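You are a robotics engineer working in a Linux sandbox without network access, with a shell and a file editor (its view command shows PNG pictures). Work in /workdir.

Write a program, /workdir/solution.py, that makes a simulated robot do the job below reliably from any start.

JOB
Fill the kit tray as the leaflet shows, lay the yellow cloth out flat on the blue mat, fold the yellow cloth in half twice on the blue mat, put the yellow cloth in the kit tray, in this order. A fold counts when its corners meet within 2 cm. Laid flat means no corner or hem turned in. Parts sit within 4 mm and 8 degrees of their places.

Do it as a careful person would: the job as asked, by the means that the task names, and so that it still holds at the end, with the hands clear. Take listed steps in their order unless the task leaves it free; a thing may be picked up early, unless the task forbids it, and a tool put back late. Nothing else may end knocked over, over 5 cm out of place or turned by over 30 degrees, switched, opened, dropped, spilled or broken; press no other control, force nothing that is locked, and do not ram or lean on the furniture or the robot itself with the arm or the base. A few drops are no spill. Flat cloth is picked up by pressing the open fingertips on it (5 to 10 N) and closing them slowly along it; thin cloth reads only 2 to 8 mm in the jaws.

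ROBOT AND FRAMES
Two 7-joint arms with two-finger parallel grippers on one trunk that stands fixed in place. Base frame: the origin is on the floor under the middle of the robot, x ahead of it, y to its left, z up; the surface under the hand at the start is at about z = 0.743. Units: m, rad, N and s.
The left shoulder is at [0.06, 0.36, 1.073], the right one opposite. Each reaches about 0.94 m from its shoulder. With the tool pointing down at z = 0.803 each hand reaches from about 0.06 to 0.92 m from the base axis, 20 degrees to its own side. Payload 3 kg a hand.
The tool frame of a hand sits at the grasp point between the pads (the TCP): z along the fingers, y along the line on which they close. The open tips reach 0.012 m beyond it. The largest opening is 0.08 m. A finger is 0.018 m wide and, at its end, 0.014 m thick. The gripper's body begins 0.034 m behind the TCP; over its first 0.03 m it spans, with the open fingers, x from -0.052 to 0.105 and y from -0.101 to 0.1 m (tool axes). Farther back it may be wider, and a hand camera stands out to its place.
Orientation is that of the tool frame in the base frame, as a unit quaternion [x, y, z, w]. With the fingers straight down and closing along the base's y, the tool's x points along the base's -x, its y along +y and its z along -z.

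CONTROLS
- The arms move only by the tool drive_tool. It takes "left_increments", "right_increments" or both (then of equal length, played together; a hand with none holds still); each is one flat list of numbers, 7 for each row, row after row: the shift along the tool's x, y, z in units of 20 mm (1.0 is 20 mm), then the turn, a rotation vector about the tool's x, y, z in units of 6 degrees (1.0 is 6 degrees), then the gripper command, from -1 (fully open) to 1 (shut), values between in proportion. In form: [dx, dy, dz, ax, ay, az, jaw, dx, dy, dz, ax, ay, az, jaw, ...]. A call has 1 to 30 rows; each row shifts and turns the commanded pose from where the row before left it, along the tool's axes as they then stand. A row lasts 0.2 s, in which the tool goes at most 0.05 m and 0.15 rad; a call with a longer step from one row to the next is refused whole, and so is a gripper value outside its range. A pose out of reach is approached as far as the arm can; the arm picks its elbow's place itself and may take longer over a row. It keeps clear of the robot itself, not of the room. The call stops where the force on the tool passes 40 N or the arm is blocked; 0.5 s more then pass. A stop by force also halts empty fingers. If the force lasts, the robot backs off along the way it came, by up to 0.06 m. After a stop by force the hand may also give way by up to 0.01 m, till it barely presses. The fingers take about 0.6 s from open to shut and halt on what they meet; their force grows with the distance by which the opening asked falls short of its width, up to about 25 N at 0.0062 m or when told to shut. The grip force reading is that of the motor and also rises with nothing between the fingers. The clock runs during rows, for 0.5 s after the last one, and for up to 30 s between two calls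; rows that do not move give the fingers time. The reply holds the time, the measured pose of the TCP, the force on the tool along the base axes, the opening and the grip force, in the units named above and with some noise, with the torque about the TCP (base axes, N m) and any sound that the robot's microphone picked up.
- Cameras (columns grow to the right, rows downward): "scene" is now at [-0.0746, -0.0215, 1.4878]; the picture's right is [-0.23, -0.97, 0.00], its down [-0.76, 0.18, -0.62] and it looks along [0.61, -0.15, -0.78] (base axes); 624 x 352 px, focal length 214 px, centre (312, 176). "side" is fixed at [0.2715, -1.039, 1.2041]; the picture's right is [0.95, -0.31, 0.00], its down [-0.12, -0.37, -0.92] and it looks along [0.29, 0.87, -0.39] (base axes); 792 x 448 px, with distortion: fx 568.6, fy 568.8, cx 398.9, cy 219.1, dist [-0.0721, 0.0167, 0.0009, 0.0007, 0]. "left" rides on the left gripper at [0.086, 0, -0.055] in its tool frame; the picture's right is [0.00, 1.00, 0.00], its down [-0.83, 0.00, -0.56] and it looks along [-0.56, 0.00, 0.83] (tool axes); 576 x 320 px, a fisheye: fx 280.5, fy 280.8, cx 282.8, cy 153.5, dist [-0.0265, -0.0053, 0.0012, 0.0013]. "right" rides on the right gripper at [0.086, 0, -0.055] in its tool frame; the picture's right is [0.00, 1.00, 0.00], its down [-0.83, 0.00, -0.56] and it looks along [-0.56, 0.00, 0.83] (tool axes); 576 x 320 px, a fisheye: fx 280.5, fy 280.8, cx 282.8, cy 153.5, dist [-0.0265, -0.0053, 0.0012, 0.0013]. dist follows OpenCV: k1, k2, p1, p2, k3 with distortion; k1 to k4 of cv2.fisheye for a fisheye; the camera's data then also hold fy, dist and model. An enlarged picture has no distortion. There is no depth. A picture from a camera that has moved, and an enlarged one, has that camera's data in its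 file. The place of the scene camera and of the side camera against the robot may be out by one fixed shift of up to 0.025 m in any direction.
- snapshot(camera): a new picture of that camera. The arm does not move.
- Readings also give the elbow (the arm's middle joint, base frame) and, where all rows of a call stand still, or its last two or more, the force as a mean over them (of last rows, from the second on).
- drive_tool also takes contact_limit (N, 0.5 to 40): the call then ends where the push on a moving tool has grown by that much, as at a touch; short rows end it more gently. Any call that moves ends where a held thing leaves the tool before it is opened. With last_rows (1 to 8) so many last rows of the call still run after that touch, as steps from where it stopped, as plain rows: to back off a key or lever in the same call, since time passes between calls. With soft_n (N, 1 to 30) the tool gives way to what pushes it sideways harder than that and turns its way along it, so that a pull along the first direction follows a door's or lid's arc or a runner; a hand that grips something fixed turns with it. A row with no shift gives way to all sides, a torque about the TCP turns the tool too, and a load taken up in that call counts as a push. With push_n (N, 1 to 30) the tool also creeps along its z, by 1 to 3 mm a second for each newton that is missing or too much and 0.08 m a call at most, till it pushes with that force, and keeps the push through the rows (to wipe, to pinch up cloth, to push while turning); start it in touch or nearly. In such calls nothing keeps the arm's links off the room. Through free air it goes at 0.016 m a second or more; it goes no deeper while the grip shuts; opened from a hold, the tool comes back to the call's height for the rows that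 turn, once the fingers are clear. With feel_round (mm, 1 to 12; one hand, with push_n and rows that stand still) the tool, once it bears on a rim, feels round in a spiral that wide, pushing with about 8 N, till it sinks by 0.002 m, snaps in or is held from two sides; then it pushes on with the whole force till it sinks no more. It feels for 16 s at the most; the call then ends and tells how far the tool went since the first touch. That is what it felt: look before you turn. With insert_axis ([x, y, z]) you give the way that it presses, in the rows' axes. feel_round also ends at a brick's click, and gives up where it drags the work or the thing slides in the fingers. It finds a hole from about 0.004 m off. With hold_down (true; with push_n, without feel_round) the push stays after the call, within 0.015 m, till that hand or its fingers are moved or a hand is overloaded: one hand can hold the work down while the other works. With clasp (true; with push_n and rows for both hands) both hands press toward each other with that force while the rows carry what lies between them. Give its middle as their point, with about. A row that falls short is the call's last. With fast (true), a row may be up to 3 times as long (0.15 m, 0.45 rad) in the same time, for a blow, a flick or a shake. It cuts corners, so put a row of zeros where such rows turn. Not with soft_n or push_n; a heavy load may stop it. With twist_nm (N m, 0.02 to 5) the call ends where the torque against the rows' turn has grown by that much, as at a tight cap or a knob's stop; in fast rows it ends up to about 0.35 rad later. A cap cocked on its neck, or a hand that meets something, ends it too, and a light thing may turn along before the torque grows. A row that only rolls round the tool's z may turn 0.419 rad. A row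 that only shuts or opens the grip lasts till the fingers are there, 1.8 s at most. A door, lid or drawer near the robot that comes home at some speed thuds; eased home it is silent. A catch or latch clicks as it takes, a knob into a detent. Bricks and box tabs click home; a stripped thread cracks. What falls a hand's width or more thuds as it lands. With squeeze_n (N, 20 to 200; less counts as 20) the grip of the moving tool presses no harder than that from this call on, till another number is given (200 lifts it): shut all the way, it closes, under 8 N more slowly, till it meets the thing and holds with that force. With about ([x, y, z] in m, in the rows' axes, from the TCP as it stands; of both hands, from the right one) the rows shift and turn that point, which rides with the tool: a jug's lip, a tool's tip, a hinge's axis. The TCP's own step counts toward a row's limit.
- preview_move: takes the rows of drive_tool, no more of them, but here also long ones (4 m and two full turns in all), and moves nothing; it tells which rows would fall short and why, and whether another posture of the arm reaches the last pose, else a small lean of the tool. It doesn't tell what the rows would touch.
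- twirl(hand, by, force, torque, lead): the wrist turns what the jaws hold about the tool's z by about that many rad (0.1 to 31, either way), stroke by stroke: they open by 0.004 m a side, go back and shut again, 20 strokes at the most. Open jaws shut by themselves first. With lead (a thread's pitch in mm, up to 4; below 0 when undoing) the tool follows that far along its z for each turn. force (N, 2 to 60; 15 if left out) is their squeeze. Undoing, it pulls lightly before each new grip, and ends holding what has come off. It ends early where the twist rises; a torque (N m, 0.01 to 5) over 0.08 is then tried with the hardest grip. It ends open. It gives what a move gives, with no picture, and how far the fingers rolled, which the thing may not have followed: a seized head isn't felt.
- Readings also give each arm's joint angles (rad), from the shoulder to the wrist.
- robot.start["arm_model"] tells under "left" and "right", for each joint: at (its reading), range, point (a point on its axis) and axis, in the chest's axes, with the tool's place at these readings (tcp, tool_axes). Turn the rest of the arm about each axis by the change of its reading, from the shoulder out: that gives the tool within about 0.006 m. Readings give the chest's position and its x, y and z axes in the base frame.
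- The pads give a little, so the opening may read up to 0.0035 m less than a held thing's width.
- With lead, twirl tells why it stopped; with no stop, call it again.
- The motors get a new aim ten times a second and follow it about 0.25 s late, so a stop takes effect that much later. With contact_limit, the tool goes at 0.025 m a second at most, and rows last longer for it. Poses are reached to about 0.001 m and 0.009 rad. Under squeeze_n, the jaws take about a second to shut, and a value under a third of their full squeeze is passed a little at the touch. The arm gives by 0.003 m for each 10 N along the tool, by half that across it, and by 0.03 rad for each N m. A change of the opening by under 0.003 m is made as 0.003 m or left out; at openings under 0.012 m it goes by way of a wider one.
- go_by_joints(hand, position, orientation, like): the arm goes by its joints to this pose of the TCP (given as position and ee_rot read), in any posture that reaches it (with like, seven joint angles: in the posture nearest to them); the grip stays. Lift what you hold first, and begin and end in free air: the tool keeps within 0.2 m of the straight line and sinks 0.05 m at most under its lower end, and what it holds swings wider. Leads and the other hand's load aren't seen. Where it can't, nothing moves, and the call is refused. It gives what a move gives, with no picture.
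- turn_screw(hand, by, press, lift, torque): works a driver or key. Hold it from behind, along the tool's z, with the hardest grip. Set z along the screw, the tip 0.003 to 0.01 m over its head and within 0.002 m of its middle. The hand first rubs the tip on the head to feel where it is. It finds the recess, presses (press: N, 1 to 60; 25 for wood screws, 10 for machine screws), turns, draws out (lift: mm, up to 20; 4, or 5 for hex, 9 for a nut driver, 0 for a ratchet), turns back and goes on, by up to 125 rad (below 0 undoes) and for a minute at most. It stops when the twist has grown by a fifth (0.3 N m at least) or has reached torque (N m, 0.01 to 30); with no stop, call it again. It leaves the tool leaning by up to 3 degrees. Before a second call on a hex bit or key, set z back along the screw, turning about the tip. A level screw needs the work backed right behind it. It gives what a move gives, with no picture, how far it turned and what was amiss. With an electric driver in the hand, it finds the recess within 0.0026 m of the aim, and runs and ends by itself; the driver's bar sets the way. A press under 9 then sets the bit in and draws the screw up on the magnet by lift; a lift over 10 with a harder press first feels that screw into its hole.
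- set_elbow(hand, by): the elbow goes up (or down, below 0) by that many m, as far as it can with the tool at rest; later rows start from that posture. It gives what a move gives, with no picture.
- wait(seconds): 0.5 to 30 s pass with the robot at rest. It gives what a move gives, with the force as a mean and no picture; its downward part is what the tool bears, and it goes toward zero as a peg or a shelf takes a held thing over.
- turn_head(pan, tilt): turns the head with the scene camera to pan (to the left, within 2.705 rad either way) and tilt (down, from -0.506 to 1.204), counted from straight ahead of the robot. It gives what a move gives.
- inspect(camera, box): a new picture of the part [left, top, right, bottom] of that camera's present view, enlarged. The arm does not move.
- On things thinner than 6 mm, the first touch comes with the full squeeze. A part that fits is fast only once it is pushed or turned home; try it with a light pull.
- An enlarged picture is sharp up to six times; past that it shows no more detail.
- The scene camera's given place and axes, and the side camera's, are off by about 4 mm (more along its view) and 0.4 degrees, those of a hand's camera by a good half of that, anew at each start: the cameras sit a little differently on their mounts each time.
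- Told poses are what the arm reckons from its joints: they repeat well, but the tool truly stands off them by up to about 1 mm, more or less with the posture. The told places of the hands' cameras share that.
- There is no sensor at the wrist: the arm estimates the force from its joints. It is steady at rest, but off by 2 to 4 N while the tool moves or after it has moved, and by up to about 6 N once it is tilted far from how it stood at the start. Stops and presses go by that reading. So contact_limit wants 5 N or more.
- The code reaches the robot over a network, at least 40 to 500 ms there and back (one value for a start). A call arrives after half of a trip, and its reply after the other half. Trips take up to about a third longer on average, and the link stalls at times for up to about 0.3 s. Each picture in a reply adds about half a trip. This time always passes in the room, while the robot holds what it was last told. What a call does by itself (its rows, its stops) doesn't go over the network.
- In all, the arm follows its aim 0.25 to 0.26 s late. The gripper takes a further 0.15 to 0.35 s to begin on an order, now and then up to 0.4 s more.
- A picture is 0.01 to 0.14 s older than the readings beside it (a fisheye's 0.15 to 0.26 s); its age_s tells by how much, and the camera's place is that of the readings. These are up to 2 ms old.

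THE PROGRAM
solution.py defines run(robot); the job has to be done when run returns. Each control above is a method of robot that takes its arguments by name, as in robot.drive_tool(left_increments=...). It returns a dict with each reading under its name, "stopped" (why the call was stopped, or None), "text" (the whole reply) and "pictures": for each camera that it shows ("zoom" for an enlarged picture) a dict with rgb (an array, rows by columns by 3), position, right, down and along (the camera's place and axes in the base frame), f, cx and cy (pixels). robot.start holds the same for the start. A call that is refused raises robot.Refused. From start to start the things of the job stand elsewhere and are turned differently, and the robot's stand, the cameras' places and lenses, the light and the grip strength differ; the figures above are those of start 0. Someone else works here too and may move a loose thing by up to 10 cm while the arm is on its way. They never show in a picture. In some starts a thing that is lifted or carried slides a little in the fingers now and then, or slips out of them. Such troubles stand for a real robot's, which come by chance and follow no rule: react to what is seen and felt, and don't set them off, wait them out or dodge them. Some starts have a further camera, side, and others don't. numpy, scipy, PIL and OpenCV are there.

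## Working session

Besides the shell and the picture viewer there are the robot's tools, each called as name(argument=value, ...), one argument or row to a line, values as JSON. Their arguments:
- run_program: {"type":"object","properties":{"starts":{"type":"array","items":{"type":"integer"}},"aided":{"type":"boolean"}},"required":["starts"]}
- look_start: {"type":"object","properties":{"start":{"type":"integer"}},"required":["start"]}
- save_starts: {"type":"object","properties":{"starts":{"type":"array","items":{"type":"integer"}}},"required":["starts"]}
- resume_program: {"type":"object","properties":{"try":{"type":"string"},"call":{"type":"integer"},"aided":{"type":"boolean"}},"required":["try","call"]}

Start 0 reads:
time: 0.0
left_position: [0.5193, 0.2252, 1.0177]
left_ee_rot: [0.0, 1.0, 0.0, 0.0]
left_contact_force: [0.0, 0.0, 0.0]
left_wrist_torque: [0.0, 0.0, 0.0]
left_gripper_width: 0.08
left_gripper_force: 0.0
left_joint angles: [0.199, -0.14, 0.086, 2.375, 0.014, 0.904, 0.274]
left_elbow: [0.0951, 0.3461, 1.3969]
right_position: [0.5098, -0.2049, 0.9864]
right_ee_rot: [0.0, 1.0, 0.0, 0.0]
right_contact_force: [0.0, 0.0, 0.0]
right_wrist_torque: [0.0, 0.0, 0.0]
right_gripper_width: 0.08
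right_gripper_force: 0.1
right_joint angles: [0.239, -0.098, 0.093, 2.421, 0.012, 0.819, 0.321]
right_elbow: [0.1081, -0.341, 1.3959]
chest position: [-0.0001, 0.0001, 1.0731]
chest axes: [[1.0, 0.0004, 0.0], [-0.0004, 1.0, 0.0], [0.0, 0.0, 1.0]]
head pan, tilt: [-0.236, 0.897]
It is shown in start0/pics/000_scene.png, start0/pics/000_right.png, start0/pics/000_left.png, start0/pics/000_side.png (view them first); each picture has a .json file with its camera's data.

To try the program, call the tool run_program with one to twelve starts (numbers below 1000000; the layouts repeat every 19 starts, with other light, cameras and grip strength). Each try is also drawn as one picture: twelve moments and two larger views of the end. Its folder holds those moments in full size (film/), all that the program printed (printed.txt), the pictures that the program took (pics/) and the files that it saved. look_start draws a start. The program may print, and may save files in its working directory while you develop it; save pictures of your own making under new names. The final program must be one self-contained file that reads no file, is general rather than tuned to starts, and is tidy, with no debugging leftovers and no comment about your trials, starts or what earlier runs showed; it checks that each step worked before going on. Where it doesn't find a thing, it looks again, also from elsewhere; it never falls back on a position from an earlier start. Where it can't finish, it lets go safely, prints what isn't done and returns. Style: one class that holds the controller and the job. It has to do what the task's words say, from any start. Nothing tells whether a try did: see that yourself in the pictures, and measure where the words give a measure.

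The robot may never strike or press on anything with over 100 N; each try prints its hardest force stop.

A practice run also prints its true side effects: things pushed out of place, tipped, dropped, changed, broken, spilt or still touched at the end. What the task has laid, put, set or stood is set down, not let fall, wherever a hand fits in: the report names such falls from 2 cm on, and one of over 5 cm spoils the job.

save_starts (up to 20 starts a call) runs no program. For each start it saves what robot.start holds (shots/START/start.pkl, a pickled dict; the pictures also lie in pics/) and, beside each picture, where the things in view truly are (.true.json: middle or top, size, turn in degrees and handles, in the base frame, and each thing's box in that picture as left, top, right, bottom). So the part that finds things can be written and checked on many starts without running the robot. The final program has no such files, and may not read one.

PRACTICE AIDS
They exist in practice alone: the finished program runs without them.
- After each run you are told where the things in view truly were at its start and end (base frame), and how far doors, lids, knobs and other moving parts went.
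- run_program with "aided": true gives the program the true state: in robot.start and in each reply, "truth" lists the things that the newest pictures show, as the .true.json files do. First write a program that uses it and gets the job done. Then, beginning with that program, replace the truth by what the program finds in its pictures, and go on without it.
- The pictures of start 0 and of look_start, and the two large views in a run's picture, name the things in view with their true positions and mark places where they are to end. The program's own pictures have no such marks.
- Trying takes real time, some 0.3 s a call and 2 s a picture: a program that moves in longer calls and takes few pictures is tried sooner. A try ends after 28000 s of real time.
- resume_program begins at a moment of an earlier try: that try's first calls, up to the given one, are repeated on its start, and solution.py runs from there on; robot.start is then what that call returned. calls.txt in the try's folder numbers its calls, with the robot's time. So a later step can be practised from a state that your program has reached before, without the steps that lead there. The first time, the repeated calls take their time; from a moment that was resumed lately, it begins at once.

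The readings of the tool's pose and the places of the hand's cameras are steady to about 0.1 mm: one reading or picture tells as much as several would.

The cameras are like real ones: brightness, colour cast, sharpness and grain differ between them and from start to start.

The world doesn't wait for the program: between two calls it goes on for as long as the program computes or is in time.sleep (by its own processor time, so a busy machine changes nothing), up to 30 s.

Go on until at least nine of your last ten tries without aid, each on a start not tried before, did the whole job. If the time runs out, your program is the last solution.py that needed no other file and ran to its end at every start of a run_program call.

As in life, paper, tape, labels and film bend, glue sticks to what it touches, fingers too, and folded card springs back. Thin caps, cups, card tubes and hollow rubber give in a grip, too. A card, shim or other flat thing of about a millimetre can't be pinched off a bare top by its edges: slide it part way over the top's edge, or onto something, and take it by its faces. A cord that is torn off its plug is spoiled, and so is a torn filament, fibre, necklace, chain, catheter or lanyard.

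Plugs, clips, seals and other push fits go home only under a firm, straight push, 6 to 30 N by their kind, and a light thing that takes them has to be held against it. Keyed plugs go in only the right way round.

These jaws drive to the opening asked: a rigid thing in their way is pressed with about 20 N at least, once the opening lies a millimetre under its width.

```bash
cd /workdir; ls -laR . | head -50; for f in start0/pics/*.json; do echo $f; cat $f; echo; done; nproc; free -g; python3 -c "import cv2, scipy, numpy; print(cv2.__version__, scipy.__version__, numpy.__version__)"; pip list 2>/dev/null
```

```text
.:
total 16
drwxr-xr-x  4 agent agent 4096 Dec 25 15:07 .
drwxr-xr-x 22 root  root  4096 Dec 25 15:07 ..
drwxr-xr-x  2 agent agent 4096 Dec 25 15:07 pics
drwxr-xr-x  3 agent agent 4096 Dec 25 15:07 start0

./pics:
total 8
drwxr-xr-x 2 agent agent 4096 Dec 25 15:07 .
drwxr-xr-x 4 agent agent 4096 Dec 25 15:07 ..

./start0:
total 12
drwxr-xr-x 3 agent agent 4096 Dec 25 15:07 .
drwxr-xr-x 4 agent agent 4096 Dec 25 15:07 ..
drwxr-xr-x 2 agent agent 4096 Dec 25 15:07 pics

./start0/pics:
total 1376
drwxr-xr-x 2 agent agent   4096 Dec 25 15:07 .
drwxr-xr-x 3 agent agent   4096 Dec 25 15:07 ..
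-rw-r--r-- 1 agent agent    273 Jan  1  1970 000_left.json
-rw-r--r-- 1 agent agent 270315 Jan  1  1970 000_left.png
-rw-r--r-- 1 agent agent    271 Jan  1  1970 000_right.json
-rw-r--r-- 1 agent agent 272900 Jan  1  1970 000_right.png
-rw-r--r-- 1 agent agent    201 Jan  1  1970 000_scene.json
-rw-r--r-- 1 agent agent 289824 Jan  1  1970 000_scene.png
-rw-r--r-- 1 agent agent    276 Jan  1  1970 000_side.json
-rw-r--r-- 1 agent agent 547826 Jan  1  1970 000_side.png
start0/pics/000_left.json
{"position": [0.4332, 0.2254, 1.0714], "right": [-0.0001, 1.0, -0.001], "down": [0.8273, 0.0007, 0.5617], "along": [0.5617, -0.0007, -0.8273], "f": 280.5, "cx": 282.8, "cy": 153.5, "fy": 280.8, "dist": [-0.0265, -0.0053, 0.0012, 0.0013], "model": "fisheye", "age_s": 0.249}
start0/pics/000_right.json
{"position": [0.4244, -0.2058, 1.042], "right": [-0.0007, 1.0, -0.0008], "down": [0.8271, 0.001, 0.562], "along": [0.562, -0.0003, -0.8271], "f": 280.5, "cx": 282.8, "cy": 153.5, "fy": 280.8, "dist": [-0.0265, -0.0053, 0.0012, 0.0013], "model": "fisheye", "age_s": 0.205}
start0/pics/000_scene.json
{"position": [-0.0746, -0.0215, 1.4878], "right": [-0.2335, -0.9724, 0.0], "down": [-0.7601, 0.1825, -0.6237], "along": [0.6065, -0.1457, -0.7817], "f": 213.8, "cx": 312.0, "cy": 176.0, "age_s": 0.025}
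start0/pics/000_side.json
{"position": [0.2715, -1.039, 1.2041], "right": [0.9491, -0.3149, 0.0], "down": [-0.1233, -0.3716, -0.9202], "along": [0.2898, 0.8734, -0.3915], "f": 568.6, "cx": 398.9, "cy": 219.1, "fy": 568.8, "dist": [-0.0721, 0.0167, 0.0009, 0.0007, 0], "model": "radial", "age_s": 0.103}
2
               total        used        free      shared  buff/cache   available
Mem:               3           0           3           0           0           3
Swap:              0           0           0
4.12.0 1.16.1 2.3.5
```

View /workdir/start0/pics/000_scene.png

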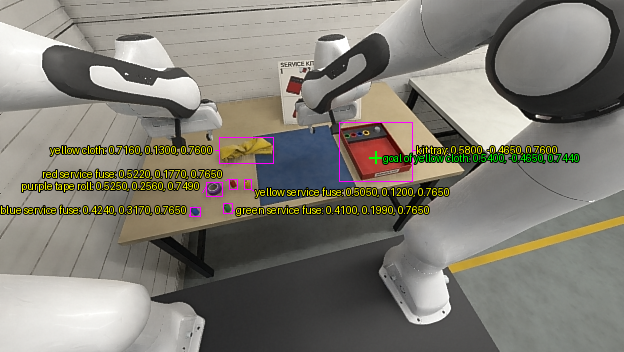

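View /workdir/start0/pics/000_right.png

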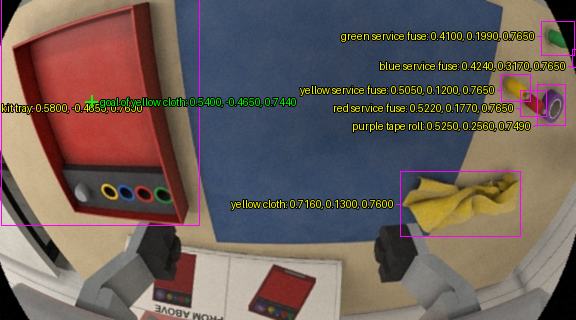

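View /workdir/start0/pics/000_left.png

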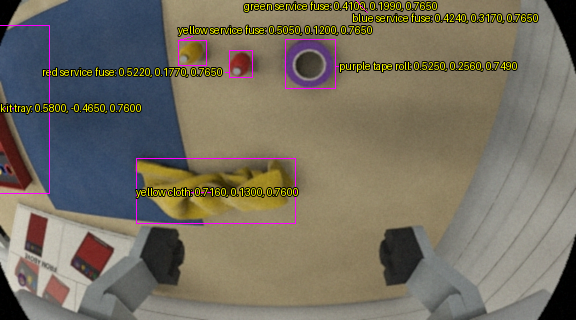

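View /workdir/start0/pics/000_side.png

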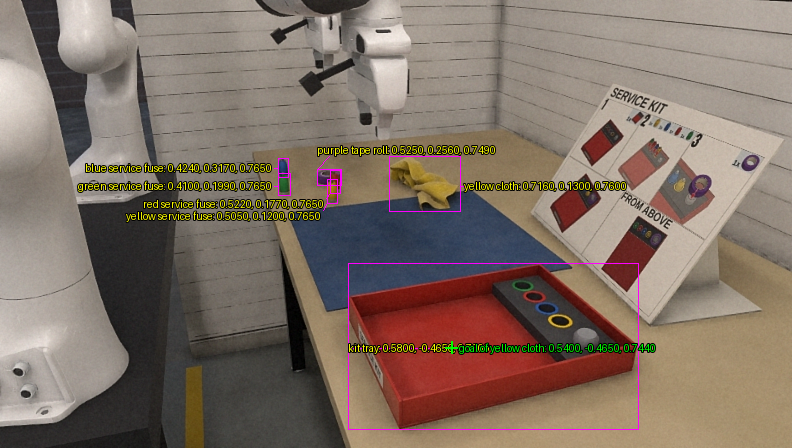

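save_starts(
  starts=[0,1,2,3,4,5,6,7,8,9,10,11,12,13,14,15,16,17,18],
)

```text
shots/0: start.pkl, pics/000_scene.true.json, pics/000_right.true.json, pics/000_left.true.json, pics/000_side.true.json
shots/1: start.pkl, pics/000_scene.true.json, pics/000_right.true.json, pics/000_left.true.json, pics/000_side.true.json
shots/2: start.pkl, pics/000_scene.true.json, pics/000_right.true.json, pics/000_left.true.json, pics/000_side.true.json
shots/3: start.pkl, pics/000_scene.true.json, pics/000_right.true.json, pics/000_left.true.json, pics/000_side.true.json
shots/4: start.pkl, pics/000_scene.true.json, pics/000_right.true.json, pics/000_left.true.json, pics/000_side.true.json
shots/5: start.pkl, pics/000_scene.true.json, pics/000_right.true.json, pics/000_left.true.json, pics/000_side.true.json
shots/6: start.pkl, pics/000_scene.true.json, pics/000_right.true.json, pics/000_left.true.json, pics/000_side.true.json
shots/7: start.pkl, pics/000_scene.true.json, pics/000_right.true.json, pics/000_left.true.json, pics/000_side.true.json
shots/8: start.pkl, pics/000_scene.true.json, pics/000_right.true.json, pics/000_left.true.json, pics/000_side.true.json
shots/9: start.pkl, pics/000_scene.true.json, pics/000_right.true.json, pics/000_left.true.json, pics/000_side.true.json
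shots/10: start.pkl, pics/000_scene.true.json, pics/000_right.true.json, pics/000_left.true.json, pics/000_side.true.json
shots/11: start.pkl, pics/000_scene.true.json, pics/000_right.true.json, pics/000_left.true.json, pics/000_side.true.json
shots/12: start.pkl, pics/000_scene.true.json, pics/000_right.true.json, pics/000_left.true.json, pics/000_side.true.json
shots/13: start.pkl, pics/000_scene.true.json, pics/000_right.true.json, pics/000_left.true.json, pics/000_side.true.json
shots/14: start.pkl, pics/000_scene.true.json, pics/000_right.true.json, pics/000_left.true.json, pics/000_side.true.json
shots/15: start.pkl, pics/000_scene.true.json, pics/000_right.true.json, pics/000_left.true.json, pics/000_side.true.json
shots/16: start.pkl, pics/000_scene.true.json, pics/000_right.true.json, pics/000_left.true.json, pics/000_side.true.json
shots/17: start.pkl, pics/000_scene.true.json, pics/000_right.true.json, pics/000_left.true.json, pics/000_side.true.json
shots/18: start.pkl, pics/000_scene.true.json, pics/000_right.true.json, pics/000_left.true.json, pics/000_side.true.json
```

```bash
cd /workdir; ls -R shots/0; cat shots/0/pics/000_scene.true.json; echo; cat shots/0/pics/000_side.true.json; python3 -c "
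import pickle
d=pickle.load(open('shots/0/start.pkl','rb'))
for k,v in d.items():
    if k=='pictures':
        for c,p in v.items(): print(c,{a:(b.shape if hasattr(b,'shape') and b.ndim==3 else b) for a,b in p.items()})
    else: print(k,repr(v))
"
```

```text
shots/0:
pics
start.pkl

shots/0/pics:
000_left.json
000_left.png
000_left.true.json
000_right.json
000_right.png
000_right.true.json
000_scene.json
000_scene.png
000_scene.true.json
000_side.json
000_side.png
000_side.true.json
{"time_s": 0.0, "things": [{"name": "green service fuse", "centre": [0.41, 0.199, 0.765], "size": [0.022, 0.022, 0.05], "yaw": 63.0, "tilt": 0, "foot_top_z": [0.74, 0.79], "box": [223, 203, 232, 213]}, {"name": "red service fuse", "centre": [0.522, 0.177, 0.765], "size": [0.022, 0.022, 0.05], "yaw": 118.0, "tilt": 0, "foot_top_z": [0.74, 0.79], "box": [229, 179, 237, 189]}, {"name": "blue service fuse", "centre": [0.424, 0.317, 0.765], "size": [0.022, 0.022, 0.05], "yaw": -141.0, "tilt": 0, "foot_top_z": [0.74, 0.79], "box": [190, 207, 200, 216]}, {"name": "yellow service fuse", "centre": [0.505, 0.12, 0.765], "size": [0.022, 0.022, 0.05], "yaw": -28.0, "tilt": 0, "foot_top_z": [0.74, 0.79], "box": [244, 179, 251, 189]}, {"name": "purple tape roll", "centre": [0.525, 0.256, 0.749], "size": [0.056, 0.056, 0.019], "yaw": 45.0, "tilt": 0, "foot_top_z": [0.74, 0.759], "box": [206, 182, 222, 196]}, {"name": "yellow cloth", "centre": [0.716, 0.13, 0.76], "corners": [[0.666, 0.221, 0.771], [0.665, 0.0, 0.756], [0.728, -0.01, 0.744], [0.717, 0.244, 0.742]], "top_z": 0.801, "own_corners": [[0.717, 0.244, 0.742], [0.683, 0.173, 0.741], [0.669, -0.004, 0.744], [0.754, 0.129, 0.755]], "lies_open": 0.22, "box": [219, 137, 273, 163]}, {"name": "blue mat", "top": [0.61, -0.12, 0.743], "size": [0.4, 0.42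], "yaw": -90.0}, {"name": "kit tray", "top": [0.54, -0.465, 0.744], "size": [0.216, 0.216], "yaw": -90.0}, {"name": "kit tray", "centre": [0.58, -0.465, 0.76], "size": [0.228, 0.308, 0.04], "yaw": -90.0, "tilt": 0, "foot_top_z": [0.74, 0.78], "box": [339, 122, 412, 181]}]}
{"time_s": 0.0, "things": [{"name": "green service fuse", "centre": [0.41, 0.199, 0.765], "size": [0.022, 0.022, 0.05], "yaw": 63.0, "tilt": 0, "foot_top_z": [0.74, 0.79], "box": [278, 173, 290, 195]}, {"name": "red service fuse", "centre": [0.522, 0.177, 0.765], "size": [0.022, 0.022, 0.05], "yaw": 118.0, "tilt": 0, "foot_top_z": [0.74, 0.79], "box": [330, 170, 340, 193]}, {"name": "blue service fuse", "centre": [0.424, 0.317, 0.765], "size": [0.022, 0.022, 0.05], "yaw": -141.0, "tilt": 0, "foot_top_z": [0.74, 0.79], "box": [278, 158, 288, 177]}, {"name": "yellow service fuse", "centre": [0.505, 0.12, 0.765], "size": [0.022, 0.022, 0.05], "yaw": -28.0, "tilt": 0, "foot_top_z": [0.74, 0.79], "box": [327, 179, 337, 203]}, {"name": "purple tape roll", "centre": [0.525, 0.256, 0.749], "size": [0.056, 0.056, 0.019], "yaw": 45.0, "tilt": 0, "foot_top_z": [0.74, 0.759], "box": [317, 169, 341, 185]}, {"name": "yellow cloth", "centre": [0.716, 0.13, 0.76], "corners": [[0.666, 0.221, 0.771], [0.665, 0.0, 0.756], [0.728, -0.01, 0.744], [0.717, 0.244, 0.742]], "top_z": 0.801, "own_corners": [[0.717, 0.244, 0.742], [0.683, 0.173, 0.741], [0.669, -0.004, 0.744], [0.754, 0.129, 0.755]], "lies_open": 0.22, "box": [389, 156, 460, 211]}, {"name": "blue mat", "top": [0.61, -0.12, 0.743], "size": [0.4, 0.42], "yaw": -90.0}, {"name": "kit tray", "top": [0.54, -0.465, 0.744], "size": [0.216, 0.216], "yaw": -90.0}, {"name": "kit tray", "centre": [0.58, -0.465, 0.76], "size": [0.228, 0.308, 0.04], "yaw": -90.0, "tilt": 0, "foot_top_z":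 [0.74, 0.78], "box": [348, 263, 638, 429]}]}stopped None
text 'time: 0.0\nleft_position: [0.5193, 0.2252, 1.0177]\nleft_ee_rot: [0.0, 1.0, 0.0, 0.0]\nleft_contact_force: [0.0, 0.0, 0.0]\nleft_wrist_torque: [0.0, 0.0, 0.0]\nleft_gripper_width: 0.08\nleft_gripper_force: 0.0\nleft_joint angles: [0.199, -0.14, 0.086, 2.375, 0.014, 0.904, 0.274]\nleft_elbow: [0.0951, 0.3461, 1.3969]\nright_position: [0.5098, -0.2049, 0.9864]\nright_ee_rot: [0.0, 1.0, 0.0, 0.0]\nright_contact_force: [0.0, 0.0, 0.0]\nright_wrist_torque: [0.0, 0.0, 0.0]\nright_gripper_width: 0.08\nright_gripper_force: 0.1\nright_joint angles: [0.239, -0.098, 0.093, 2.421, 0.012, 0.819, 0.321]\nright_elbow: [0.1081, -0.341, 1.3959]\nchest position: [-0.0001, 0.0001, 1.0731]\nchest axes: [[1.0, 0.0004, 0.0], [-0.0004, 1.0, 0.0], [0.0, 0.0, 1.0]]\nhead pan, tilt: [-0.236, 0.897]'
time 0.0
left_position [0.5193, 0.2252, 1.0177]
left_ee_rot [0.0, 1.0, 0.0, 0.0]
left_contact_force [0.0, 0.0, 0.0]
left_wrist_torque [0.0, 0.0, 0.0]
left_gripper_width 0.08
left_gripper_force 0.0
left_joint angles [0.199, -0.14, 0.086, 2.375, 0.014, 0.904, 0.274]
left_elbow [0.0951, 0.3461, 1.3969]
right_position [0.5098, -0.2049, 0.9864]
right_ee_rot [0.0, 1.0, 0.0, 0.0]
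right_contact_force [0.0, 0.0, 0.0]
right_wrist_torque [0.0, 0.0, 0.0]
right_gripper_width 0.08
right_gripper_force 0.1
right_joint angles [0.239, -0.098, 0.093, 2.421, 0.012, 0.819, 0.321]
right_elbow [0.1081, -0.341, 1.3959]
chest position [-0.0001, 0.0001, 1.0731]
chest axes [[1.0, 0.0004, 0.0], [-0.0004, 1.0, 0.0], [0.0, 0.0, 1.0]]
head pan, tilt [-0.236, 0.897]
scene {'position': array([-0.0746, -0.0215,  1.4878]), 'right': array([-0.2335, -0.9724,  0.    ]), 'down': array([-0.7601,  0.1825, -0.6237]), 'along': array([ 0.6065, -0.1457, -0.7817]), 'f': 213.8, 'cx': 312.0, 'cy': 176.0, 'age_s': 0.025, 'rgb': (352, 624, 3)}
right {'position': array([ 0.4244, -0.2058,  1.042 ]), 'right': array([-7.e-04,  1.e+00, -8.e-04]), 'down': array([0.8271, 0.001 , 0.562 ]), 'along': array([ 5.620e-01, -3.000e-04, -8.271e-01]), 'f': 280.5, 'cx': 282.8, 'cy': 153.5, 'fy': 280.8, 'dist': array([-0.0265, -0.0053,  0.0012,  0.0013]), 'model': 'fisheye', 'age_s': 0.205, 'rgb': (320, 576, 3)}
left {'position': array([0.4332, 0.2254, 1.0714]), 'right': array([-1.e-04,  1.e+00, -1.e-03]), 'down': array([8.273e-01, 7.000e-04, 5.617e-01]), 'along': array([ 5.617e-01, -7.000e-04, -8.273e-01]), 'f': 280.5, 'cx': 282.8, 'cy': 153.5, 'fy': 280.8, 'dist': array([-0.0265, -0.0053,  0.0012,  0.0013]), 'model': 'fisheye', 'age_s': 0.249, 'rgb': (320, 576, 3)}
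side {'position': array([ 0.2715, -1.039 ,  1.2041]), 'right': array([ 0.9491, -0.3149,  0.    ]), 'down': array([-0.1233, -0.3716, -0.9202]), 'along': array([ 0.2898,  0.8734, -0.3915]), 'f': 568.6, 'cx': 398.9, 'cy': 219.1, 'fy': 568.8, 'dist': array([-0.0721,  0.0167,  0.0009,  0.0007,  0.    ]), 'model': 'radial', 'age_s': 0.103, 'rgb': (448, 792, 3)}
arm_model {'left': {'at': [0.19914, -0.1391, 0.0857, 2.37592, 0.01466, 0.90478, 0.27454], 'range': [[-2.86234, 2.86234], [-1.72788, 1.72788], [-2.86234, 2.86234], [0.10472, 3.03687], [-2.86234, 2.86234], [-0.57596, 3.12414], [-3.64774, 2.07694]], 'point': [[0.06, 0.36, 0.0], [0.06, 0.36, 0.0], [0.0171, 0.3687, 0.313], [0.0955, 0.3456, 0.3243], [0.4347, 0.2487, 0.1518], [0.4347, 0.2487, 0.1518], [0.5194, 0.2249, 0.0447]], 'axis': [[0.0, 0.0, -1.0], [0.1979, 0.9802, 0.0], [0.1359, -0.0274, -0.9903], [0.2802, 0.9599, 0.0119], [-0.7565, 0.2132, 0.6183], [0.2715, 0.9624, 0.0003], [0.0004, -0.0004, 1.0]], 'slides': [False, False, False, False, False, False, False], 'tcp': [0.5193, 0.2249, -0.0553], 'tool_axes': [[-1.0, 0.0004, 0.0004], [0.0004, 1.0, 0.0004], [-0.0004, 0.0004, -1.0]]}, 'right': {'at': [0.23946, -0.09809, 0.09198, 2.42147, 0.01292, 0.81804, 0.32184], 'range': [[-2.86234, 2.86234], [-1.72788, 1.72788], [-2.86234, 2.86234], [0.10472, 3.03687], [-2.86234, 2.86234], [-0.57596, 3.12414], [-3.64774, 2.07694]], 'point': [[0.06, -0.36, 0.0], [0.06, -0.36, 0.0], [0.0299, -0.3673, 0.3145], [0.1075, -0.3406, 0.3225], [0.4265, -0.2329, 0.1202], [0.4265, -0.2329, 0.1202], [0.5099, -0.205, 0.0132]], 'axis': [[0.0, 0.0, 1.0], [-0.2371, 0.9715, 0.0], [-0.0952, -0.0232, 0.9952], [-0.325, 0.9457, -0.009], [0.6921, 0.2313, -0.6837], [-0.3166, 0.9486, 0.0004], [-0.0002, 0.0004, -1.0]], 'slides': [False, False, False, False, False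, False, False], 'tcp': [0.5099, -0.205, -0.0868], 'tool_axes': [[-1.0, -0.0004, 0.0002], [-0.0004, 1.0, 0.0004], [-0.0002, 0.0004, -1.0]]}}
```

```bash
cd /workdir; mkdir -p dev; cat > dev/summ.py <<'E'
import pickle,json,glob
for s in range(19):
    d=pickle.load(open(f'shots/{s}/start.pkl','rb'))
    th={}
    for f in glob.glob(f'shots/{s}/pics/*.true.json'):
        for t in json.load(open(f))['things']:
            th[(t['name'],'top' in t)]=t
    print('==',s,list(d['pictures']),d['left_position'],d['right_position'],d['head pan, tilt'],d['chest position'],d['pictures']['scene']['f'])
    for k,t in th.items():
        t=dict(t);t.pop('box',None);n=t.pop('name');t.pop('foot_top_z',None);t.pop('corners',None)
        print('   ',n,*[f'{a}={b}' for a,b in t.items()])
E
python3 dev/summ.py
```

```text
== 0 ['scene', 'right', 'left', 'side'] [0.5193, 0.2252, 1.0177] [0.5098, -0.2049, 0.9864] [-0.236, 0.897] [-0.0001, 0.0001, 1.0731] 213.8
    green service fuse centre=[0.41, 0.199, 0.765] size=[0.022, 0.022, 0.05] yaw=63.0 tilt=0
    red service fuse centre=[0.522, 0.177, 0.765] size=[0.022, 0.022, 0.05] yaw=118.0 tilt=0
    blue service fuse centre=[0.424, 0.317, 0.765] size=[0.022, 0.022, 0.05] yaw=-141.0 tilt=0
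    yellow service fuse centre=[0.505, 0.12, 0.765] size=[0.022, 0.022, 0.05] yaw=-28.0 tilt=0
    purple tape roll centre=[0.525, 0.256, 0.749] size=[0.056, 0.056, 0.019] yaw=45.0 tilt=0
    yellow cloth centre=[0.716, 0.13, 0.76] top_z=0.801 own_corners=[[0.717, 0.244, 0.742], [0.683, 0.173, 0.741], [0.669, -0.004, 0.744], [0.754, 0.129, 0.755]] lies_open=0.22
    blue mat top=[0.61, -0.12, 0.743] size=[0.4, 0.42] yaw=-90.0
    kit tray top=[0.54, -0.465, 0.744] size=[0.216, 0.216] yaw=-90.0
    kit tray centre=[0.58, -0.465, 0.76] size=[0.228, 0.308, 0.04] yaw=-90.0 tilt=0
== 1 ['scene', 'right', 'left', 'side'] [0.516, 0.2573, 1.0295] [0.5794, -0.1493, 1.0286] [-0.033, 0.813] [0.0001, -0.0, 1.073] 286.1
    green service fuse centre=[0.555, 0.367, 0.765] size=[0.022, 0.022, 0.05] yaw=113.0 tilt=0
    red service fuse centre=[0.491, 0.33, 0.765] size=[0.022, 0.022, 0.05] yaw=99.0 tilt=0
    blue service fuse centre=[0.611, 0.164, 0.765] size=[0.022, 0.022, 0.05] yaw=-81.0 tilt=0
    yellow service fuse centre=[0.492, 0.249, 0.765] size=[0.022, 0.022, 0.05] yaw=-9.0 tilt=0
    purple tape roll centre=[0.579, 0.275, 0.749] size=[0.056, 0.056, 0.019] yaw=74.0 tilt=0
    yellow cloth centre=[0.803, 0.257, 0.758] top_z=0.794 own_corners=[[0.84, 0.346, 0.741], [0.787, 0.277, 0.741], [0.7, 0.188, 0.741], [0.892, 0.2, 0.742]] lies_open=0.26
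    blue mat top=[0.66, -0.07, 0.743] size=[0.4, 0.42] yaw=-90.0
    kit tray top=[0.59, -0.415, 0.744] size=[0.216, 0.216] yaw=-90.0
    kit tray centre=[0.63, -0.415, 0.76] size=[0.228, 0.308, 0.04] yaw=-90.0 tilt=0
== 2 ['scene', 'right', 'left', 'side'] [0.5399, 0.3839, 1.0831] [0.4061, -0.0595, 1.0624] [-0.133, 0.96] [0.0, 0.0001, 1.0729] 284.7
    green service fuse centre=[0.355, 0.205, 0.765] size=[0.022, 0.022, 0.05] yaw=42.0 tilt=0
    red service fuse centre=[0.437, 0.375, 0.765] size=[0.022, 0.022, 0.05] yaw=46.0 tilt=0
    blue service fuse centre=[0.3, 0.24, 0.765] size=[0.022, 0.022, 0.05] yaw=-159.0 tilt=0
    yellow service fuse centre=[0.319, 0.287, 0.765] size=[0.022, 0.022, 0.05] yaw=104.0 tilt=0
    purple tape roll centre=[0.479, 0.29, 0.749] size=[0.056, 0.056, 0.019] yaw=-55.0 tilt=0
    yellow cloth centre=[0.579, 0.257, 0.757] top_z=0.8 own_corners=[[0.622, 0.357, 0.741], [0.572, 0.292, 0.74], [0.484, 0.179, 0.744], [0.62, 0.238, 0.743]] lies_open=0.2
    blue mat top=[0.51, -0.02, 0.743] size=[0.4, 0.42] yaw=-90.0
    kit tray top=[0.44, -0.365, 0.744] size=[0.216, 0.216] yaw=-90.0
== 3 ['scene', 'right', 'left', 'side'] [0.4941, 0.4597, 1.0421] [0.4816, -0.0549, 1.0139] [-0.024, 0.866] [-0.0, -0.0, 1.0728] 249.1
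    green service fuse centre=[0.536, 0.388, 0.765] size=[0.022, 0.022, 0.05] yaw=-107.0 tilt=0
    red service fuse centre=[0.542, 0.439, 0.765] size=[0.022, 0.022, 0.05] yaw=121.0 tilt=0
    blue service fuse centre=[0.452, 0.457, 0.765] size=[0.022, 0.022, 0.05] yaw=46.0 tilt=0
    yellow service fuse centre=[0.427, 0.223, 0.765] size=[0.022, 0.022, 0.05] yaw=49.0 tilt=0
    purple tape roll centre=[0.519, 0.29, 0.749] size=[0.056, 0.056, 0.019] yaw=51.0 tilt=0
    yellow cloth centre=[0.706, 0.253, 0.758] top_z=0.805 own_corners=[[0.742, 0.346, 0.741], [0.7, 0.27, 0.741], [0.62, 0.17, 0.744], [0.647, 0.289, 0.741]] lies_open=0.24
    blue mat top=[0.61, -0.02, 0.743] size=[0.4, 0.42] yaw=-90.0
    kit tray top=[0.54, -0.365, 0.744] size=[0.216, 0.216] yaw=-90.0
    kit tray centre=[0.58, -0.365, 0.76] size=[0.228, 0.308, 0.04] yaw=-90.0 tilt=0
== 4 ['scene', 'right', 'left', 'side'] [0.5109, 0.2987, 1.0422] [0.5073, -0.1465, 1.0361] [-0.155, 0.853] [-0.0, -0.0, 1.0731] 231.5
    green service fuse centre=[0.476, 0.241, 0.765] size=[0.022, 0.022, 0.05] yaw=13.0 tilt=0
    red service fuse centre=[0.479, 0.125, 0.765] size=[0.022, 0.022, 0.05] yaw=-175.0 tilt=0
    blue service fuse centre=[0.371, 0.134, 0.765] size=[0.022, 0.022, 0.05] yaw=-141.0 tilt=0
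    yellow service fuse centre=[0.616, 0.153, 0.765] size=[0.022, 0.022, 0.05] yaw=-145.0 tilt=0
    purple tape roll centre=[0.579, 0.245, 0.749] size=[0.056, 0.056, 0.019] yaw=30.0 tilt=0
    yellow cloth centre=[0.765, 0.214, 0.761] top_z=0.806 own_corners=[[0.796, 0.308, 0.741], [0.75, 0.226, 0.741], [0.685, 0.103, 0.741], [0.701, 0.255, 0.741]] lies_open=0.24
    blue mat top=[0.61, -0.12, 0.743] size=[0.4, 0.42] yaw=-90.0
    kit tray top=[0.54, -0.465, 0.744] size=[0.216, 0.216] yaw=-90.0
    kit tray centre=[0.58, -0.465, 0.76] size=[0.228, 0.308, 0.04] yaw=-90.0 tilt=0
== 5 ['scene', 'right', 'left', 'side'] [0.5931, 0.2683, 1.0037] [0.6036, -0.2701, 0.993] [-0.101, 0.855] [0.0002, 0.0, 1.0729] 222.1
    green service fuse centre=[0.503, 0.12, 0.765] size=[0.022, 0.022, 0.05] yaw=99.0 tilt=0
    red service fuse centre=[0.552, 0.155, 0.765] size=[0.022, 0.022, 0.05] yaw=126.0 tilt=0
    blue service fuse centre=[0.435, 0.272, 0.765] size=[0.022, 0.022, 0.05] yaw=-96.0 tilt=0
    yellow service fuse centre=[0.504, 0.21, 0.765] size=[0.022, 0.022, 0.05] yaw=155.0 tilt=0
    purple tape roll centre=[0.55, 0.381, 0.749] size=[0.056, 0.056, 0.019] yaw=166.0 tilt=0
    yellow cloth centre=[0.738, 0.196, 0.761] top_z=0.811 own_corners=[[0.778, 0.286, 0.741], [0.749, 0.201, 0.741], [0.67, 0.083, 0.743], [0.657, 0.203, 0.742]] lies_open=0.22
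    blue mat top=[0.61, -0.12, 0.743] size=[0.4, 0.42] yaw=-90.0
    kit tray top=[0.54, -0.465, 0.744] size=[0.216, 0.216] yaw=-90.0
    kit tray centre=[0.58, -0.465, 0.76] size=[0.228, 0.308, 0.04] yaw=-90.0 tilt=0
    service kit leaflet centre=[0.982, -0.351, 0.873] size=[0.42, 0.193, 0.265] yaw=-79.0 tilt=0
== 6 ['scene', 'right', 'left', 'side'] [0.5618, 0.2924, 1.0566] [0.6478, -0.1943, 1.0147] [-0.099, 0.833] [0.0, -0.0001, 1.0731] 222.6
    green service fuse centre=[0.554, 0.199, 0.765] size=[0.022, 0.022, 0.05] yaw=24.0 tilt=0
    red service fuse centre=[0.615, 0.169, 0.765] size=[0.022, 0.022, 0.05] yaw=-7.0 tilt=3
    blue service fuse centre=[0.499, 0.191, 0.765] size=[0.022, 0.022, 0.05] yaw=0.0 tilt=0
    yellow service fuse centre=[0.533, 0.306, 0.765] size=[0.022, 0.022, 0.05] yaw=-10.0 tilt=0
    purple tape roll centre=[0.673, 0.327, 0.749] size=[0.056, 0.056, 0.019] yaw=97.0 tilt=0
    yellow cloth centre=[0.746, 0.254, 0.758] top_z=0.8 own_corners=[[0.816, 0.332, 0.741], [0.744, 0.291, 0.741], [0.62, 0.161, 0.74], [0.775, 0.275, 0.78]] lies_open=0.23
    blue mat top=[0.66, -0.07, 0.743] size=[0.4, 0.42] yaw=-90.0
    kit tray top=[0.59, -0.415, 0.744] size=[0.216, 0.216] yaw=-90.0
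    kit tray centre=[0.63, -0.415, 0.76] size=[0.228, 0.308, 0.04] yaw=-90.0 tilt=0
    service kit leaflet centre=[1.056, -0.248, 0.873] size=[0.42, 0.193, 0.265] yaw=-93.0 tilt=0
== 7 ['scene', 'right', 'left', 'side'] [0.5982, 0.2018, 1.0768] [0.6472, -0.2399, 1.0742] [-0.244, 0.918] [0.0001, -0.0, 1.073] 226.9
    green service fuse centre=[0.37, 0.237, 0.765] size=[0.022, 0.022, 0.05] yaw=173.0 tilt=0
    red service fuse centre=[0.402, 0.105, 0.765] size=[0.022, 0.022, 0.05] yaw=164.0 tilt=0
    blue service fuse centre=[0.452, 0.141, 0.765] size=[0.022, 0.022, 0.05] yaw=-154.0 tilt=0
    yellow service fuse centre=[0.472, 0.047, 0.765] size=[0.022, 0.022, 0.05] yaw=-91.0 tilt=0
    purple tape roll centre=[0.557, 0.17, 0.749] size=[0.056, 0.056, 0.019] yaw=-172.0 tilt=0
    yellow cloth centre=[0.681, 0.112, 0.759] top_z=0.808 own_corners=[[0.714, 0.197, 0.741], [0.679, 0.109, 0.74], [0.588, 0.018, 0.744], [0.622, 0.169, 0.742]] lies_open=0.25
    blue mat top=[0.56, -0.17, 0.743] size=[0.4, 0.42] yaw=-90.0
    kit tray top=[0.49, -0.515, 0.744] size=[0.216, 0.216] yaw=-90.0
    service kit leaflet centre=[0.968, -0.365, 0.873] size=[0.42, 0.193, 0.265] yaw=-96.0 tilt=0
    kit tray centre=[0.53, -0.515, 0.76] size=[0.228, 0.308, 0.04] yaw=-90.0 tilt=0
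== 8 ['scene', 'right', 'left', 'side'] [0.4619, 0.2877, 1.0171] [0.5018, -0.2232, 1.0342] [-0.14, 0.853] [-0.0001, 0.0, 1.0731] 228.2
    green service fuse centre=[0.429, 0.2, 0.765] size=[0.022, 0.022, 0.05] yaw=-178.0 tilt=0
    red service fuse centre=[0.506, 0.205, 0.765] size=[0.022, 0.022, 0.05] yaw=51.0 tilt=0
    blue service fuse centre=[0.575, 0.168, 0.765] size=[0.022, 0.022, 0.05] yaw=-175.0 tilt=0
    yellow service fuse centre=[0.635, 0.261, 0.765] size=[0.022, 0.022, 0.05] yaw=157.0 tilt=0
    purple tape roll centre=[0.47, 0.314, 0.749] size=[0.056, 0.056, 0.019] yaw=4.0 tilt=0
    yellow cloth centre=[0.723, 0.226, 0.756] top_z=0.802 own_corners=[[0.746, 0.329, 0.741], [0.72, 0.239, 0.74], [0.667, 0.092, 0.741], [0.643, 0.248, 0.76]] lies_open=0.26
    blue mat top=[0.61, -0.12, 0.743] size=[0.4, 0.42] yaw=-90.0
    kit tray top=[0.54, -0.465, 0.744] size=[0.216, 0.216] yaw=-90.0
    kit tray centre=[0.58, -0.465, 0.76] size=[0.228, 0.308, 0.04] yaw=-90.0 tilt=0
== 9 ['scene', 'right', 'left', 'side'] [0.4176, 0.3262, 1.0487] [0.5421, -0.0158, 1.048] [-0.005, 0.885] [0.0, -0.0, 1.0731] 212.3
    green service fuse centre=[0.479, 0.261, 0.765] size=[0.022, 0.022, 0.05] yaw=-166.0 tilt=0
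    red service fuse centre=[0.541, 0.485, 0.765] size=[0.022, 0.022, 0.05] yaw=-65.0 tilt=0
    blue service fuse centre=[0.476, 0.374, 0.765] size=[0.022, 0.022, 0.05] yaw=-56.0 tilt=0
    yellow service fuse centre=[0.426, 0.331, 0.765] size=[0.022, 0.022, 0.05] yaw=90.0 tilt=0
    purple tape roll centre=[0.379, 0.45, 0.749] size=[0.056, 0.056, 0.019] yaw=112.0 tilt=0
    yellow cloth centre=[0.679, 0.313, 0.76] top_z=0.805 own_corners=[[0.693, 0.427, 0.741], [0.664, 0.343, 0.741], [0.627, 0.194, 0.744], [0.613, 0.242, 0.741]] lies_open=0.22
    blue mat top=[0.56, 0.03, 0.743] size=[0.4, 0.42] yaw=-90.0
    kit tray top=[0.49, -0.315, 0.744] size=[0.216, 0.216] yaw=-90.0
    kit tray centre=[0.53, -0.315, 0.76] size=[0.228, 0.308, 0.04] yaw=-90.0 tilt=0
== 10 ['scene', 'right', 'left', 'side'] [0.5595, 0.1746, 1.0447] [0.4726, -0.2569, 1.0589] [-0.248, 0.909] [0.0001, 0.0001, 1.073] 240.5
    green service fuse centre=[0.42, 0.114, 0.765] size=[0.022, 0.022, 0.05] yaw=-169.0 tilt=0
    red service fuse centre=[0.494, 0.118, 0.765] size=[0.022, 0.022, 0.05] yaw=-69.0 tilt=0
    blue service fuse centre=[0.361, 0.104, 0.765] size=[0.022, 0.022, 0.05] yaw=-143.0 tilt=0
    yellow service fuse centre=[0.509, 0.245, 0.765] size=[0.022, 0.022, 0.05] yaw=9.0 tilt=0
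    purple tape roll centre=[0.554, 0.319, 0.749] size=[0.056, 0.056, 0.019] yaw=-132.0 tilt=0
    yellow cloth centre=[0.698, 0.122, 0.76] top_z=0.797 own_corners=[[0.746, 0.229, 0.741], [0.689, 0.155, 0.741], [0.588, 0.029, 0.744], [0.737, 0.144, 0.788]] lies_open=0.23
    blue mat top=[0.56, -0.17, 0.743] size=[0.4, 0.42] yaw=-90.0
    kit tray top=[0.49, -0.515, 0.744] size=[0.216, 0.216] yaw=-90.0
    kit tray centre=[0.53, -0.515, 0.76] size=[0.228, 0.308, 0.04] yaw=-90.0 tilt=0
== 11 ['scene', 'right', 'left', 'side'] [0.4922, 0.2198, 1.0343] [0.5876, -0.2116, 1.0895] [-0.18, 0.895] [-0.0002, -0.0, 1.073] 244.0
    green service fuse centre=[0.496, 0.135, 0.765] size=[0.022, 0.022, 0.05] yaw=11.0 tilt=0
    red service fuse centre=[0.49, 0.221, 0.765] size=[0.022, 0.022, 0.05] yaw=76.0 tilt=0
    blue service fuse centre=[0.354, 0.121, 0.765] size=[0.022, 0.022, 0.05] yaw=103.0 tilt=0
    yellow service fuse centre=[0.403, 0.11, 0.765] size=[0.022, 0.022, 0.05] yaw=-31.0 tilt=0
    purple tape roll centre=[0.518, 0.352, 0.749] size=[0.056, 0.056, 0.019] yaw=127.0 tilt=0
    yellow cloth centre=[0.636, 0.165, 0.758] top_z=0.802 own_corners=[[0.682, 0.262, 0.741], [0.64, 0.187, 0.741], [0.57, 0.045, 0.744], [0.554, 0.148, 0.741]] lies_open=0.22
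    blue mat top=[0.56, -0.12, 0.743] size=[0.4, 0.42] yaw=-90.0
    kit tray top=[0.49, -0.465, 0.744] size=[0.216, 0.216] yaw=-90.0
    kit tray centre=[0.53, -0.465, 0.76] size=[0.228, 0.308, 0.04] yaw=-90.0 tilt=0
    service kit leaflet centre=[0.881, -0.418, 0.873] size=[0.42, 0.193, 0.265] yaw=-93.0 tilt=0
== 12 ['scene', 'right', 'left', 'side'] [0.5803, 0.3049, 1.0194] [0.6532, -0.1639, 1.0066] [-0.271, 0.726] [0.0001, -0.0001, 1.0731] 225.1
    green service fuse centre=[0.69, 0.303, 0.765] size=[0.022, 0.022, 0.05] yaw=58.0 tilt=0
    red service fuse centre=[0.561, 0.197, 0.765] size=[0.022, 0.022, 0.05] yaw=121.0 tilt=0
    blue service fuse centre=[0.441, 0.405, 0.765] size=[0.022, 0.022, 0.05] yaw=-136.0 tilt=0
    yellow service fuse centre=[0.658, 0.201, 0.765] size=[0.022, 0.022, 0.05] yaw=131.0 tilt=3
    purple tape roll centre=[0.482, 0.228, 0.749] size=[0.056, 0.056, 0.019] yaw=173.0 tilt=0
    yellow cloth centre=[0.737, 0.304, 0.759] top_z=0.8 own_corners=[[0.769, 0.416, 0.741], [0.735, 0.335, 0.741], [0.662, 0.188, 0.74], [0.708, 0.302, 0.778]] lies_open=0.22
    blue mat top=[0.66, -0.07, 0.743] size=[0.4, 0.42] yaw=-90.0
    kit tray top=[0.59, -0.415, 0.744] size=[0.216, 0.216] yaw=-90.0
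    kit tray centre=[0.63, -0.415, 0.76] size=[0.228, 0.308, 0.04] yaw=-90.0 tilt=0
    service kit leaflet centre=[0.997, -0.3, 0.873] size=[0.42, 0.193, 0.265] yaw=-98.0 tilt=0
== 13 ['scene', 'right', 'left', 'side'] [0.5285, 0.3864, 1.0784] [0.4808, -0.0663, 0.9985] [0.045, 0.908] [0.0001, -0.0001, 1.0731] 233.4
    green service fuse centre=[0.515, 0.286, 0.765] size=[0.022, 0.022, 0.05] yaw=-145.0 tilt=0
    red service fuse centre=[0.492, 0.34, 0.765] size=[0.022, 0.022, 0.05] yaw=35.0 tilt=0
    blue service fuse centre=[0.385, 0.276, 0.765] size=[0.022, 0.022, 0.05] yaw=121.0 tilt=0
    yellow service fuse centre=[0.453, 0.168, 0.765] size=[0.022, 0.022, 0.05] yaw=53.0 tilt=0
    purple tape roll centre=[0.441, 0.429, 0.749] size=[0.056, 0.056, 0.019] yaw=-129.0 tilt=0
    yellow cloth centre=[0.649, 0.293, 0.757] top_z=0.798 own_corners=[[0.666, 0.39, 0.741], [0.646, 0.3, 0.741], [0.603, 0.157, 0.741], [0.578, 0.321, 0.742]] lies_open=0.26
    blue mat top=[0.56, -0.07, 0.743] size=[0.4, 0.42] yaw=-90.0
    kit tray top=[0.49, -0.415, 0.744] size=[0.216, 0.216] yaw=-90.0
    kit tray centre=[0.53, -0.415, 0.76] size=[0.228, 0.308, 0.04] yaw=-90.0 tilt=0
== 14 ['scene', 'right', 'left', 'side'] [0.5035, 0.2126, 1.0228] [0.6277, -0.1747, 0.9828] [-0.152, 0.974] [-0.0, 0.0, 1.073] 216.7
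    green service fuse centre=[0.336, 0.154, 0.765] size=[0.022, 0.022, 0.05] yaw=149.0 tilt=0
    red service fuse centre=[0.286, 0.209, 0.765] size=[0.022, 0.022, 0.05] yaw=-110.0 tilt=0
    blue service fuse centre=[0.436, 0.285, 0.765] size=[0.022, 0.022, 0.05] yaw=-32.0 tilt=0
    yellow service fuse centre=[0.267, 0.127, 0.765] size=[0.022, 0.022, 0.05] yaw=150.0 tilt=0
    purple tape roll centre=[0.411, 0.202, 0.749] size=[0.056, 0.056, 0.019] yaw=-94.0 tilt=0
    yellow cloth centre=[0.585, 0.233, 0.759] top_z=0.801 own_corners=[[0.637, 0.33, 0.741], [0.594, 0.263, 0.74], [0.512, 0.119, 0.741], [0.492, 0.223, 0.741]] lies_open=0.24
    blue mat top=[0.46, -0.12, 0.743] size=[0.4, 0.42] yaw=-90.0
    kit tray top=[0.39, -0.465, 0.744] size=[0.216, 0.216] yaw=-90.0
    service kit leaflet centre=[0.838, -0.326, 0.873] size=[0.42, 0.193, 0.265] yaw=-79.0 tilt=0
    kit tray centre=[0.43, -0.465, 0.76] size=[0.228, 0.308, 0.04] yaw=-90.0 tilt=0
== 15 ['scene', 'right', 'left', 'side'] [0.5092, 0.3876, 1.0562] [0.6116, -0.1155, 1.0142] [0.08, 0.827] [0.0, -0.0, 1.0732] 240.3
    green service fuse centre=[0.674, 0.309, 0.765] size=[0.022, 0.022, 0.05] yaw=35.0 tilt=0
    red service fuse centre=[0.527, 0.264, 0.765] size=[0.022, 0.022, 0.05] yaw=65.0 tilt=0
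    blue service fuse centre=[0.563, 0.342, 0.765] size=[0.022, 0.022, 0.05] yaw=-23.0 tilt=0
    yellow service fuse centre=[0.568, 0.479, 0.765] size=[0.022, 0.022, 0.05] yaw=-172.0 tilt=0
    purple tape roll centre=[0.603, 0.266, 0.749] size=[0.056, 0.056, 0.019] yaw=-117.0 tilt=0
    yellow cloth centre=[0.792, 0.292, 0.759] top_z=0.797 own_corners=[[0.838, 0.385, 0.741], [0.802, 0.308, 0.74], [0.694, 0.208, 0.741], [0.843, 0.267, 0.741]] lies_open=0.22
    blue mat top=[0.66, -0.02, 0.743] size=[0.4, 0.42] yaw=-90.0
    kit tray top=[0.59, -0.365, 0.744] size=[0.216, 0.216] yaw=-90.0
    kit tray centre=[0.63, -0.365, 0.76] size=[0.228, 0.308, 0.04] yaw=-90.0 tilt=0
== 16 ['scene', 'right', 'left', 'side'] [0.5299, 0.3491, 1.0911] [0.5201, -0.1174, 1.0679] [-0.03, 0.864] [-0.0002, 0.0001, 1.0731] 221.5
    green service fuse centre=[0.521, 0.247, 0.765] size=[0.022, 0.022, 0.05] yaw=8.0 tilt=0
    red service fuse centre=[0.546, 0.29, 0.765] size=[0.022, 0.022, 0.05] yaw=177.0 tilt=0
    blue service fuse centre=[0.462, 0.262, 0.765] size=[0.022, 0.022, 0.05] yaw=171.0 tilt=0
    yellow service fuse centre=[0.413, 0.237, 0.765] size=[0.022, 0.022, 0.05] yaw=-166.0 tilt=0
    purple tape roll centre=[0.472, 0.363, 0.749] size=[0.056, 0.056, 0.019] yaw=141.0 tilt=0
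    yellow cloth centre=[0.732, 0.346, 0.756] top_z=0.795 own_corners=[[0.754, 0.438, 0.741], [0.71, 0.357, 0.741], [0.652, 0.242, 0.741], [0.678, 0.28, 0.777]] lies_open=0.2
    blue mat top=[0.61, -0.02, 0.743] size=[0.4, 0.42] yaw=-90.0
    kit tray top=[0.54, -0.365, 0.744] size=[0.216, 0.216] yaw=-90.0
    kit tray centre=[0.58, -0.365, 0.76] size=[0.228, 0.308, 0.04] yaw=-90.0 tilt=0
== 17 ['scene', 'right', 'left', 'side'] [0.5532, 0.3122, 1.0216] [0.5169, -0.1868, 1.0639] [-0.115, 0.969] [0.0, 0.0, 1.0729] 249.2
    green service fuse centre=[0.419, 0.114, 0.765] size=[0.022, 0.022, 0.05] yaw=167.0 tilt=0
    red service fuse centre=[0.306, 0.157, 0.765] size=[0.022, 0.022, 0.05] yaw=-94.0 tilt=0
    blue service fuse centre=[0.479, 0.327, 0.765] size=[0.022, 0.022, 0.05] yaw=-166.0 tilt=0
    yellow service fuse centre=[0.286, 0.219, 0.765] size=[0.022, 0.022, 0.05] yaw=103.0 tilt=0
    purple tape roll centre=[0.361, 0.225, 0.749] size=[0.056, 0.056, 0.019] yaw=-71.0 tilt=0
    yellow cloth centre=[0.539, 0.237, 0.759] top_z=0.805 own_corners=[[0.542, 0.338, 0.741], [0.524, 0.253, 0.741], [0.486, 0.104, 0.753], [0.591, 0.218, 0.741]] lies_open=0.21
    blue mat top=[0.46, -0.12, 0.743] size=[0.4, 0.42] yaw=-90.0
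    kit tray top=[0.39, -0.465, 0.744] size=[0.216, 0.216] yaw=-90.0
    kit tray centre=[0.43, -0.465, 0.76] size=[0.228, 0.308, 0.04] yaw=-90.0 tilt=0
    service kit leaflet centre=[0.832, -0.389, 0.873] size=[0.42, 0.193, 0.265] yaw=-98.0 tilt=0
== 18 ['scene', 'right', 'left', 'side'] [0.5832, 0.3816, 1.0229] [0.4803, -0.0687, 1.0291] [-0.084, 0.864] [-0.0002, 0.0001, 1.0729] 277.2
    green service fuse centre=[0.559, 0.381, 0.765] size=[0.022, 0.022, 0.05] yaw=142.0 tilt=0
    red service fuse centre=[0.501, 0.335, 0.765] size=[0.022, 0.022, 0.05] yaw=-7.0 tilt=0
    blue service fuse centre=[0.427, 0.222, 0.765] size=[0.022, 0.022, 0.05] yaw=41.0 tilt=0
    yellow service fuse centre=[0.606, 0.239, 0.765] size=[0.022, 0.022, 0.05] yaw=105.0 tilt=0
    purple tape roll centre=[0.495, 0.274, 0.749] size=[0.056, 0.056, 0.019] yaw=-87.0 tilt=0
    yellow cloth centre=[0.727, 0.315, 0.757] top_z=0.799 own_corners=[[0.724, 0.417, 0.741], [0.691, 0.339, 0.741], [0.688, 0.187, 0.741], [0.652, 0.282, 0.749]] lies_open=0.24
    blue mat top=[0.61, -0.02, 0.743] size=[0.4, 0.42] yaw=-90.0
    kit tray top=[0.54, -0.365, 0.744] size=[0.216, 0.216] yaw=-90.0
    kit tray centre=[0.58, -0.365, 0.76] size=[0.228, 0.308, 0.04] yaw=-90.0 tilt=0
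```

```bash
cd /workdir; cat > dev/mont.py <<'E'
import pickle,numpy as np,cv2
ims=[]
for s in range(19):
    d=pickle.load(open(f'shots/{s}/start.pkl','rb'))
    im=d['pictures']['scene']['rgb'][20:260,100:520].copy()
    cv2.putText(im,str(s),(5,20),0,0.7,(255,0,0),2)
    ims.append(im)
ims.append(ims[0]*0)
m=np.vstack([np.hstack(ims[i*4:i*4+4]) for i in range(5)])
cv2.imwrite('dev/m.png',m[...,::-1])
E
python3 dev/mont.py
```

```text
(no output)
```

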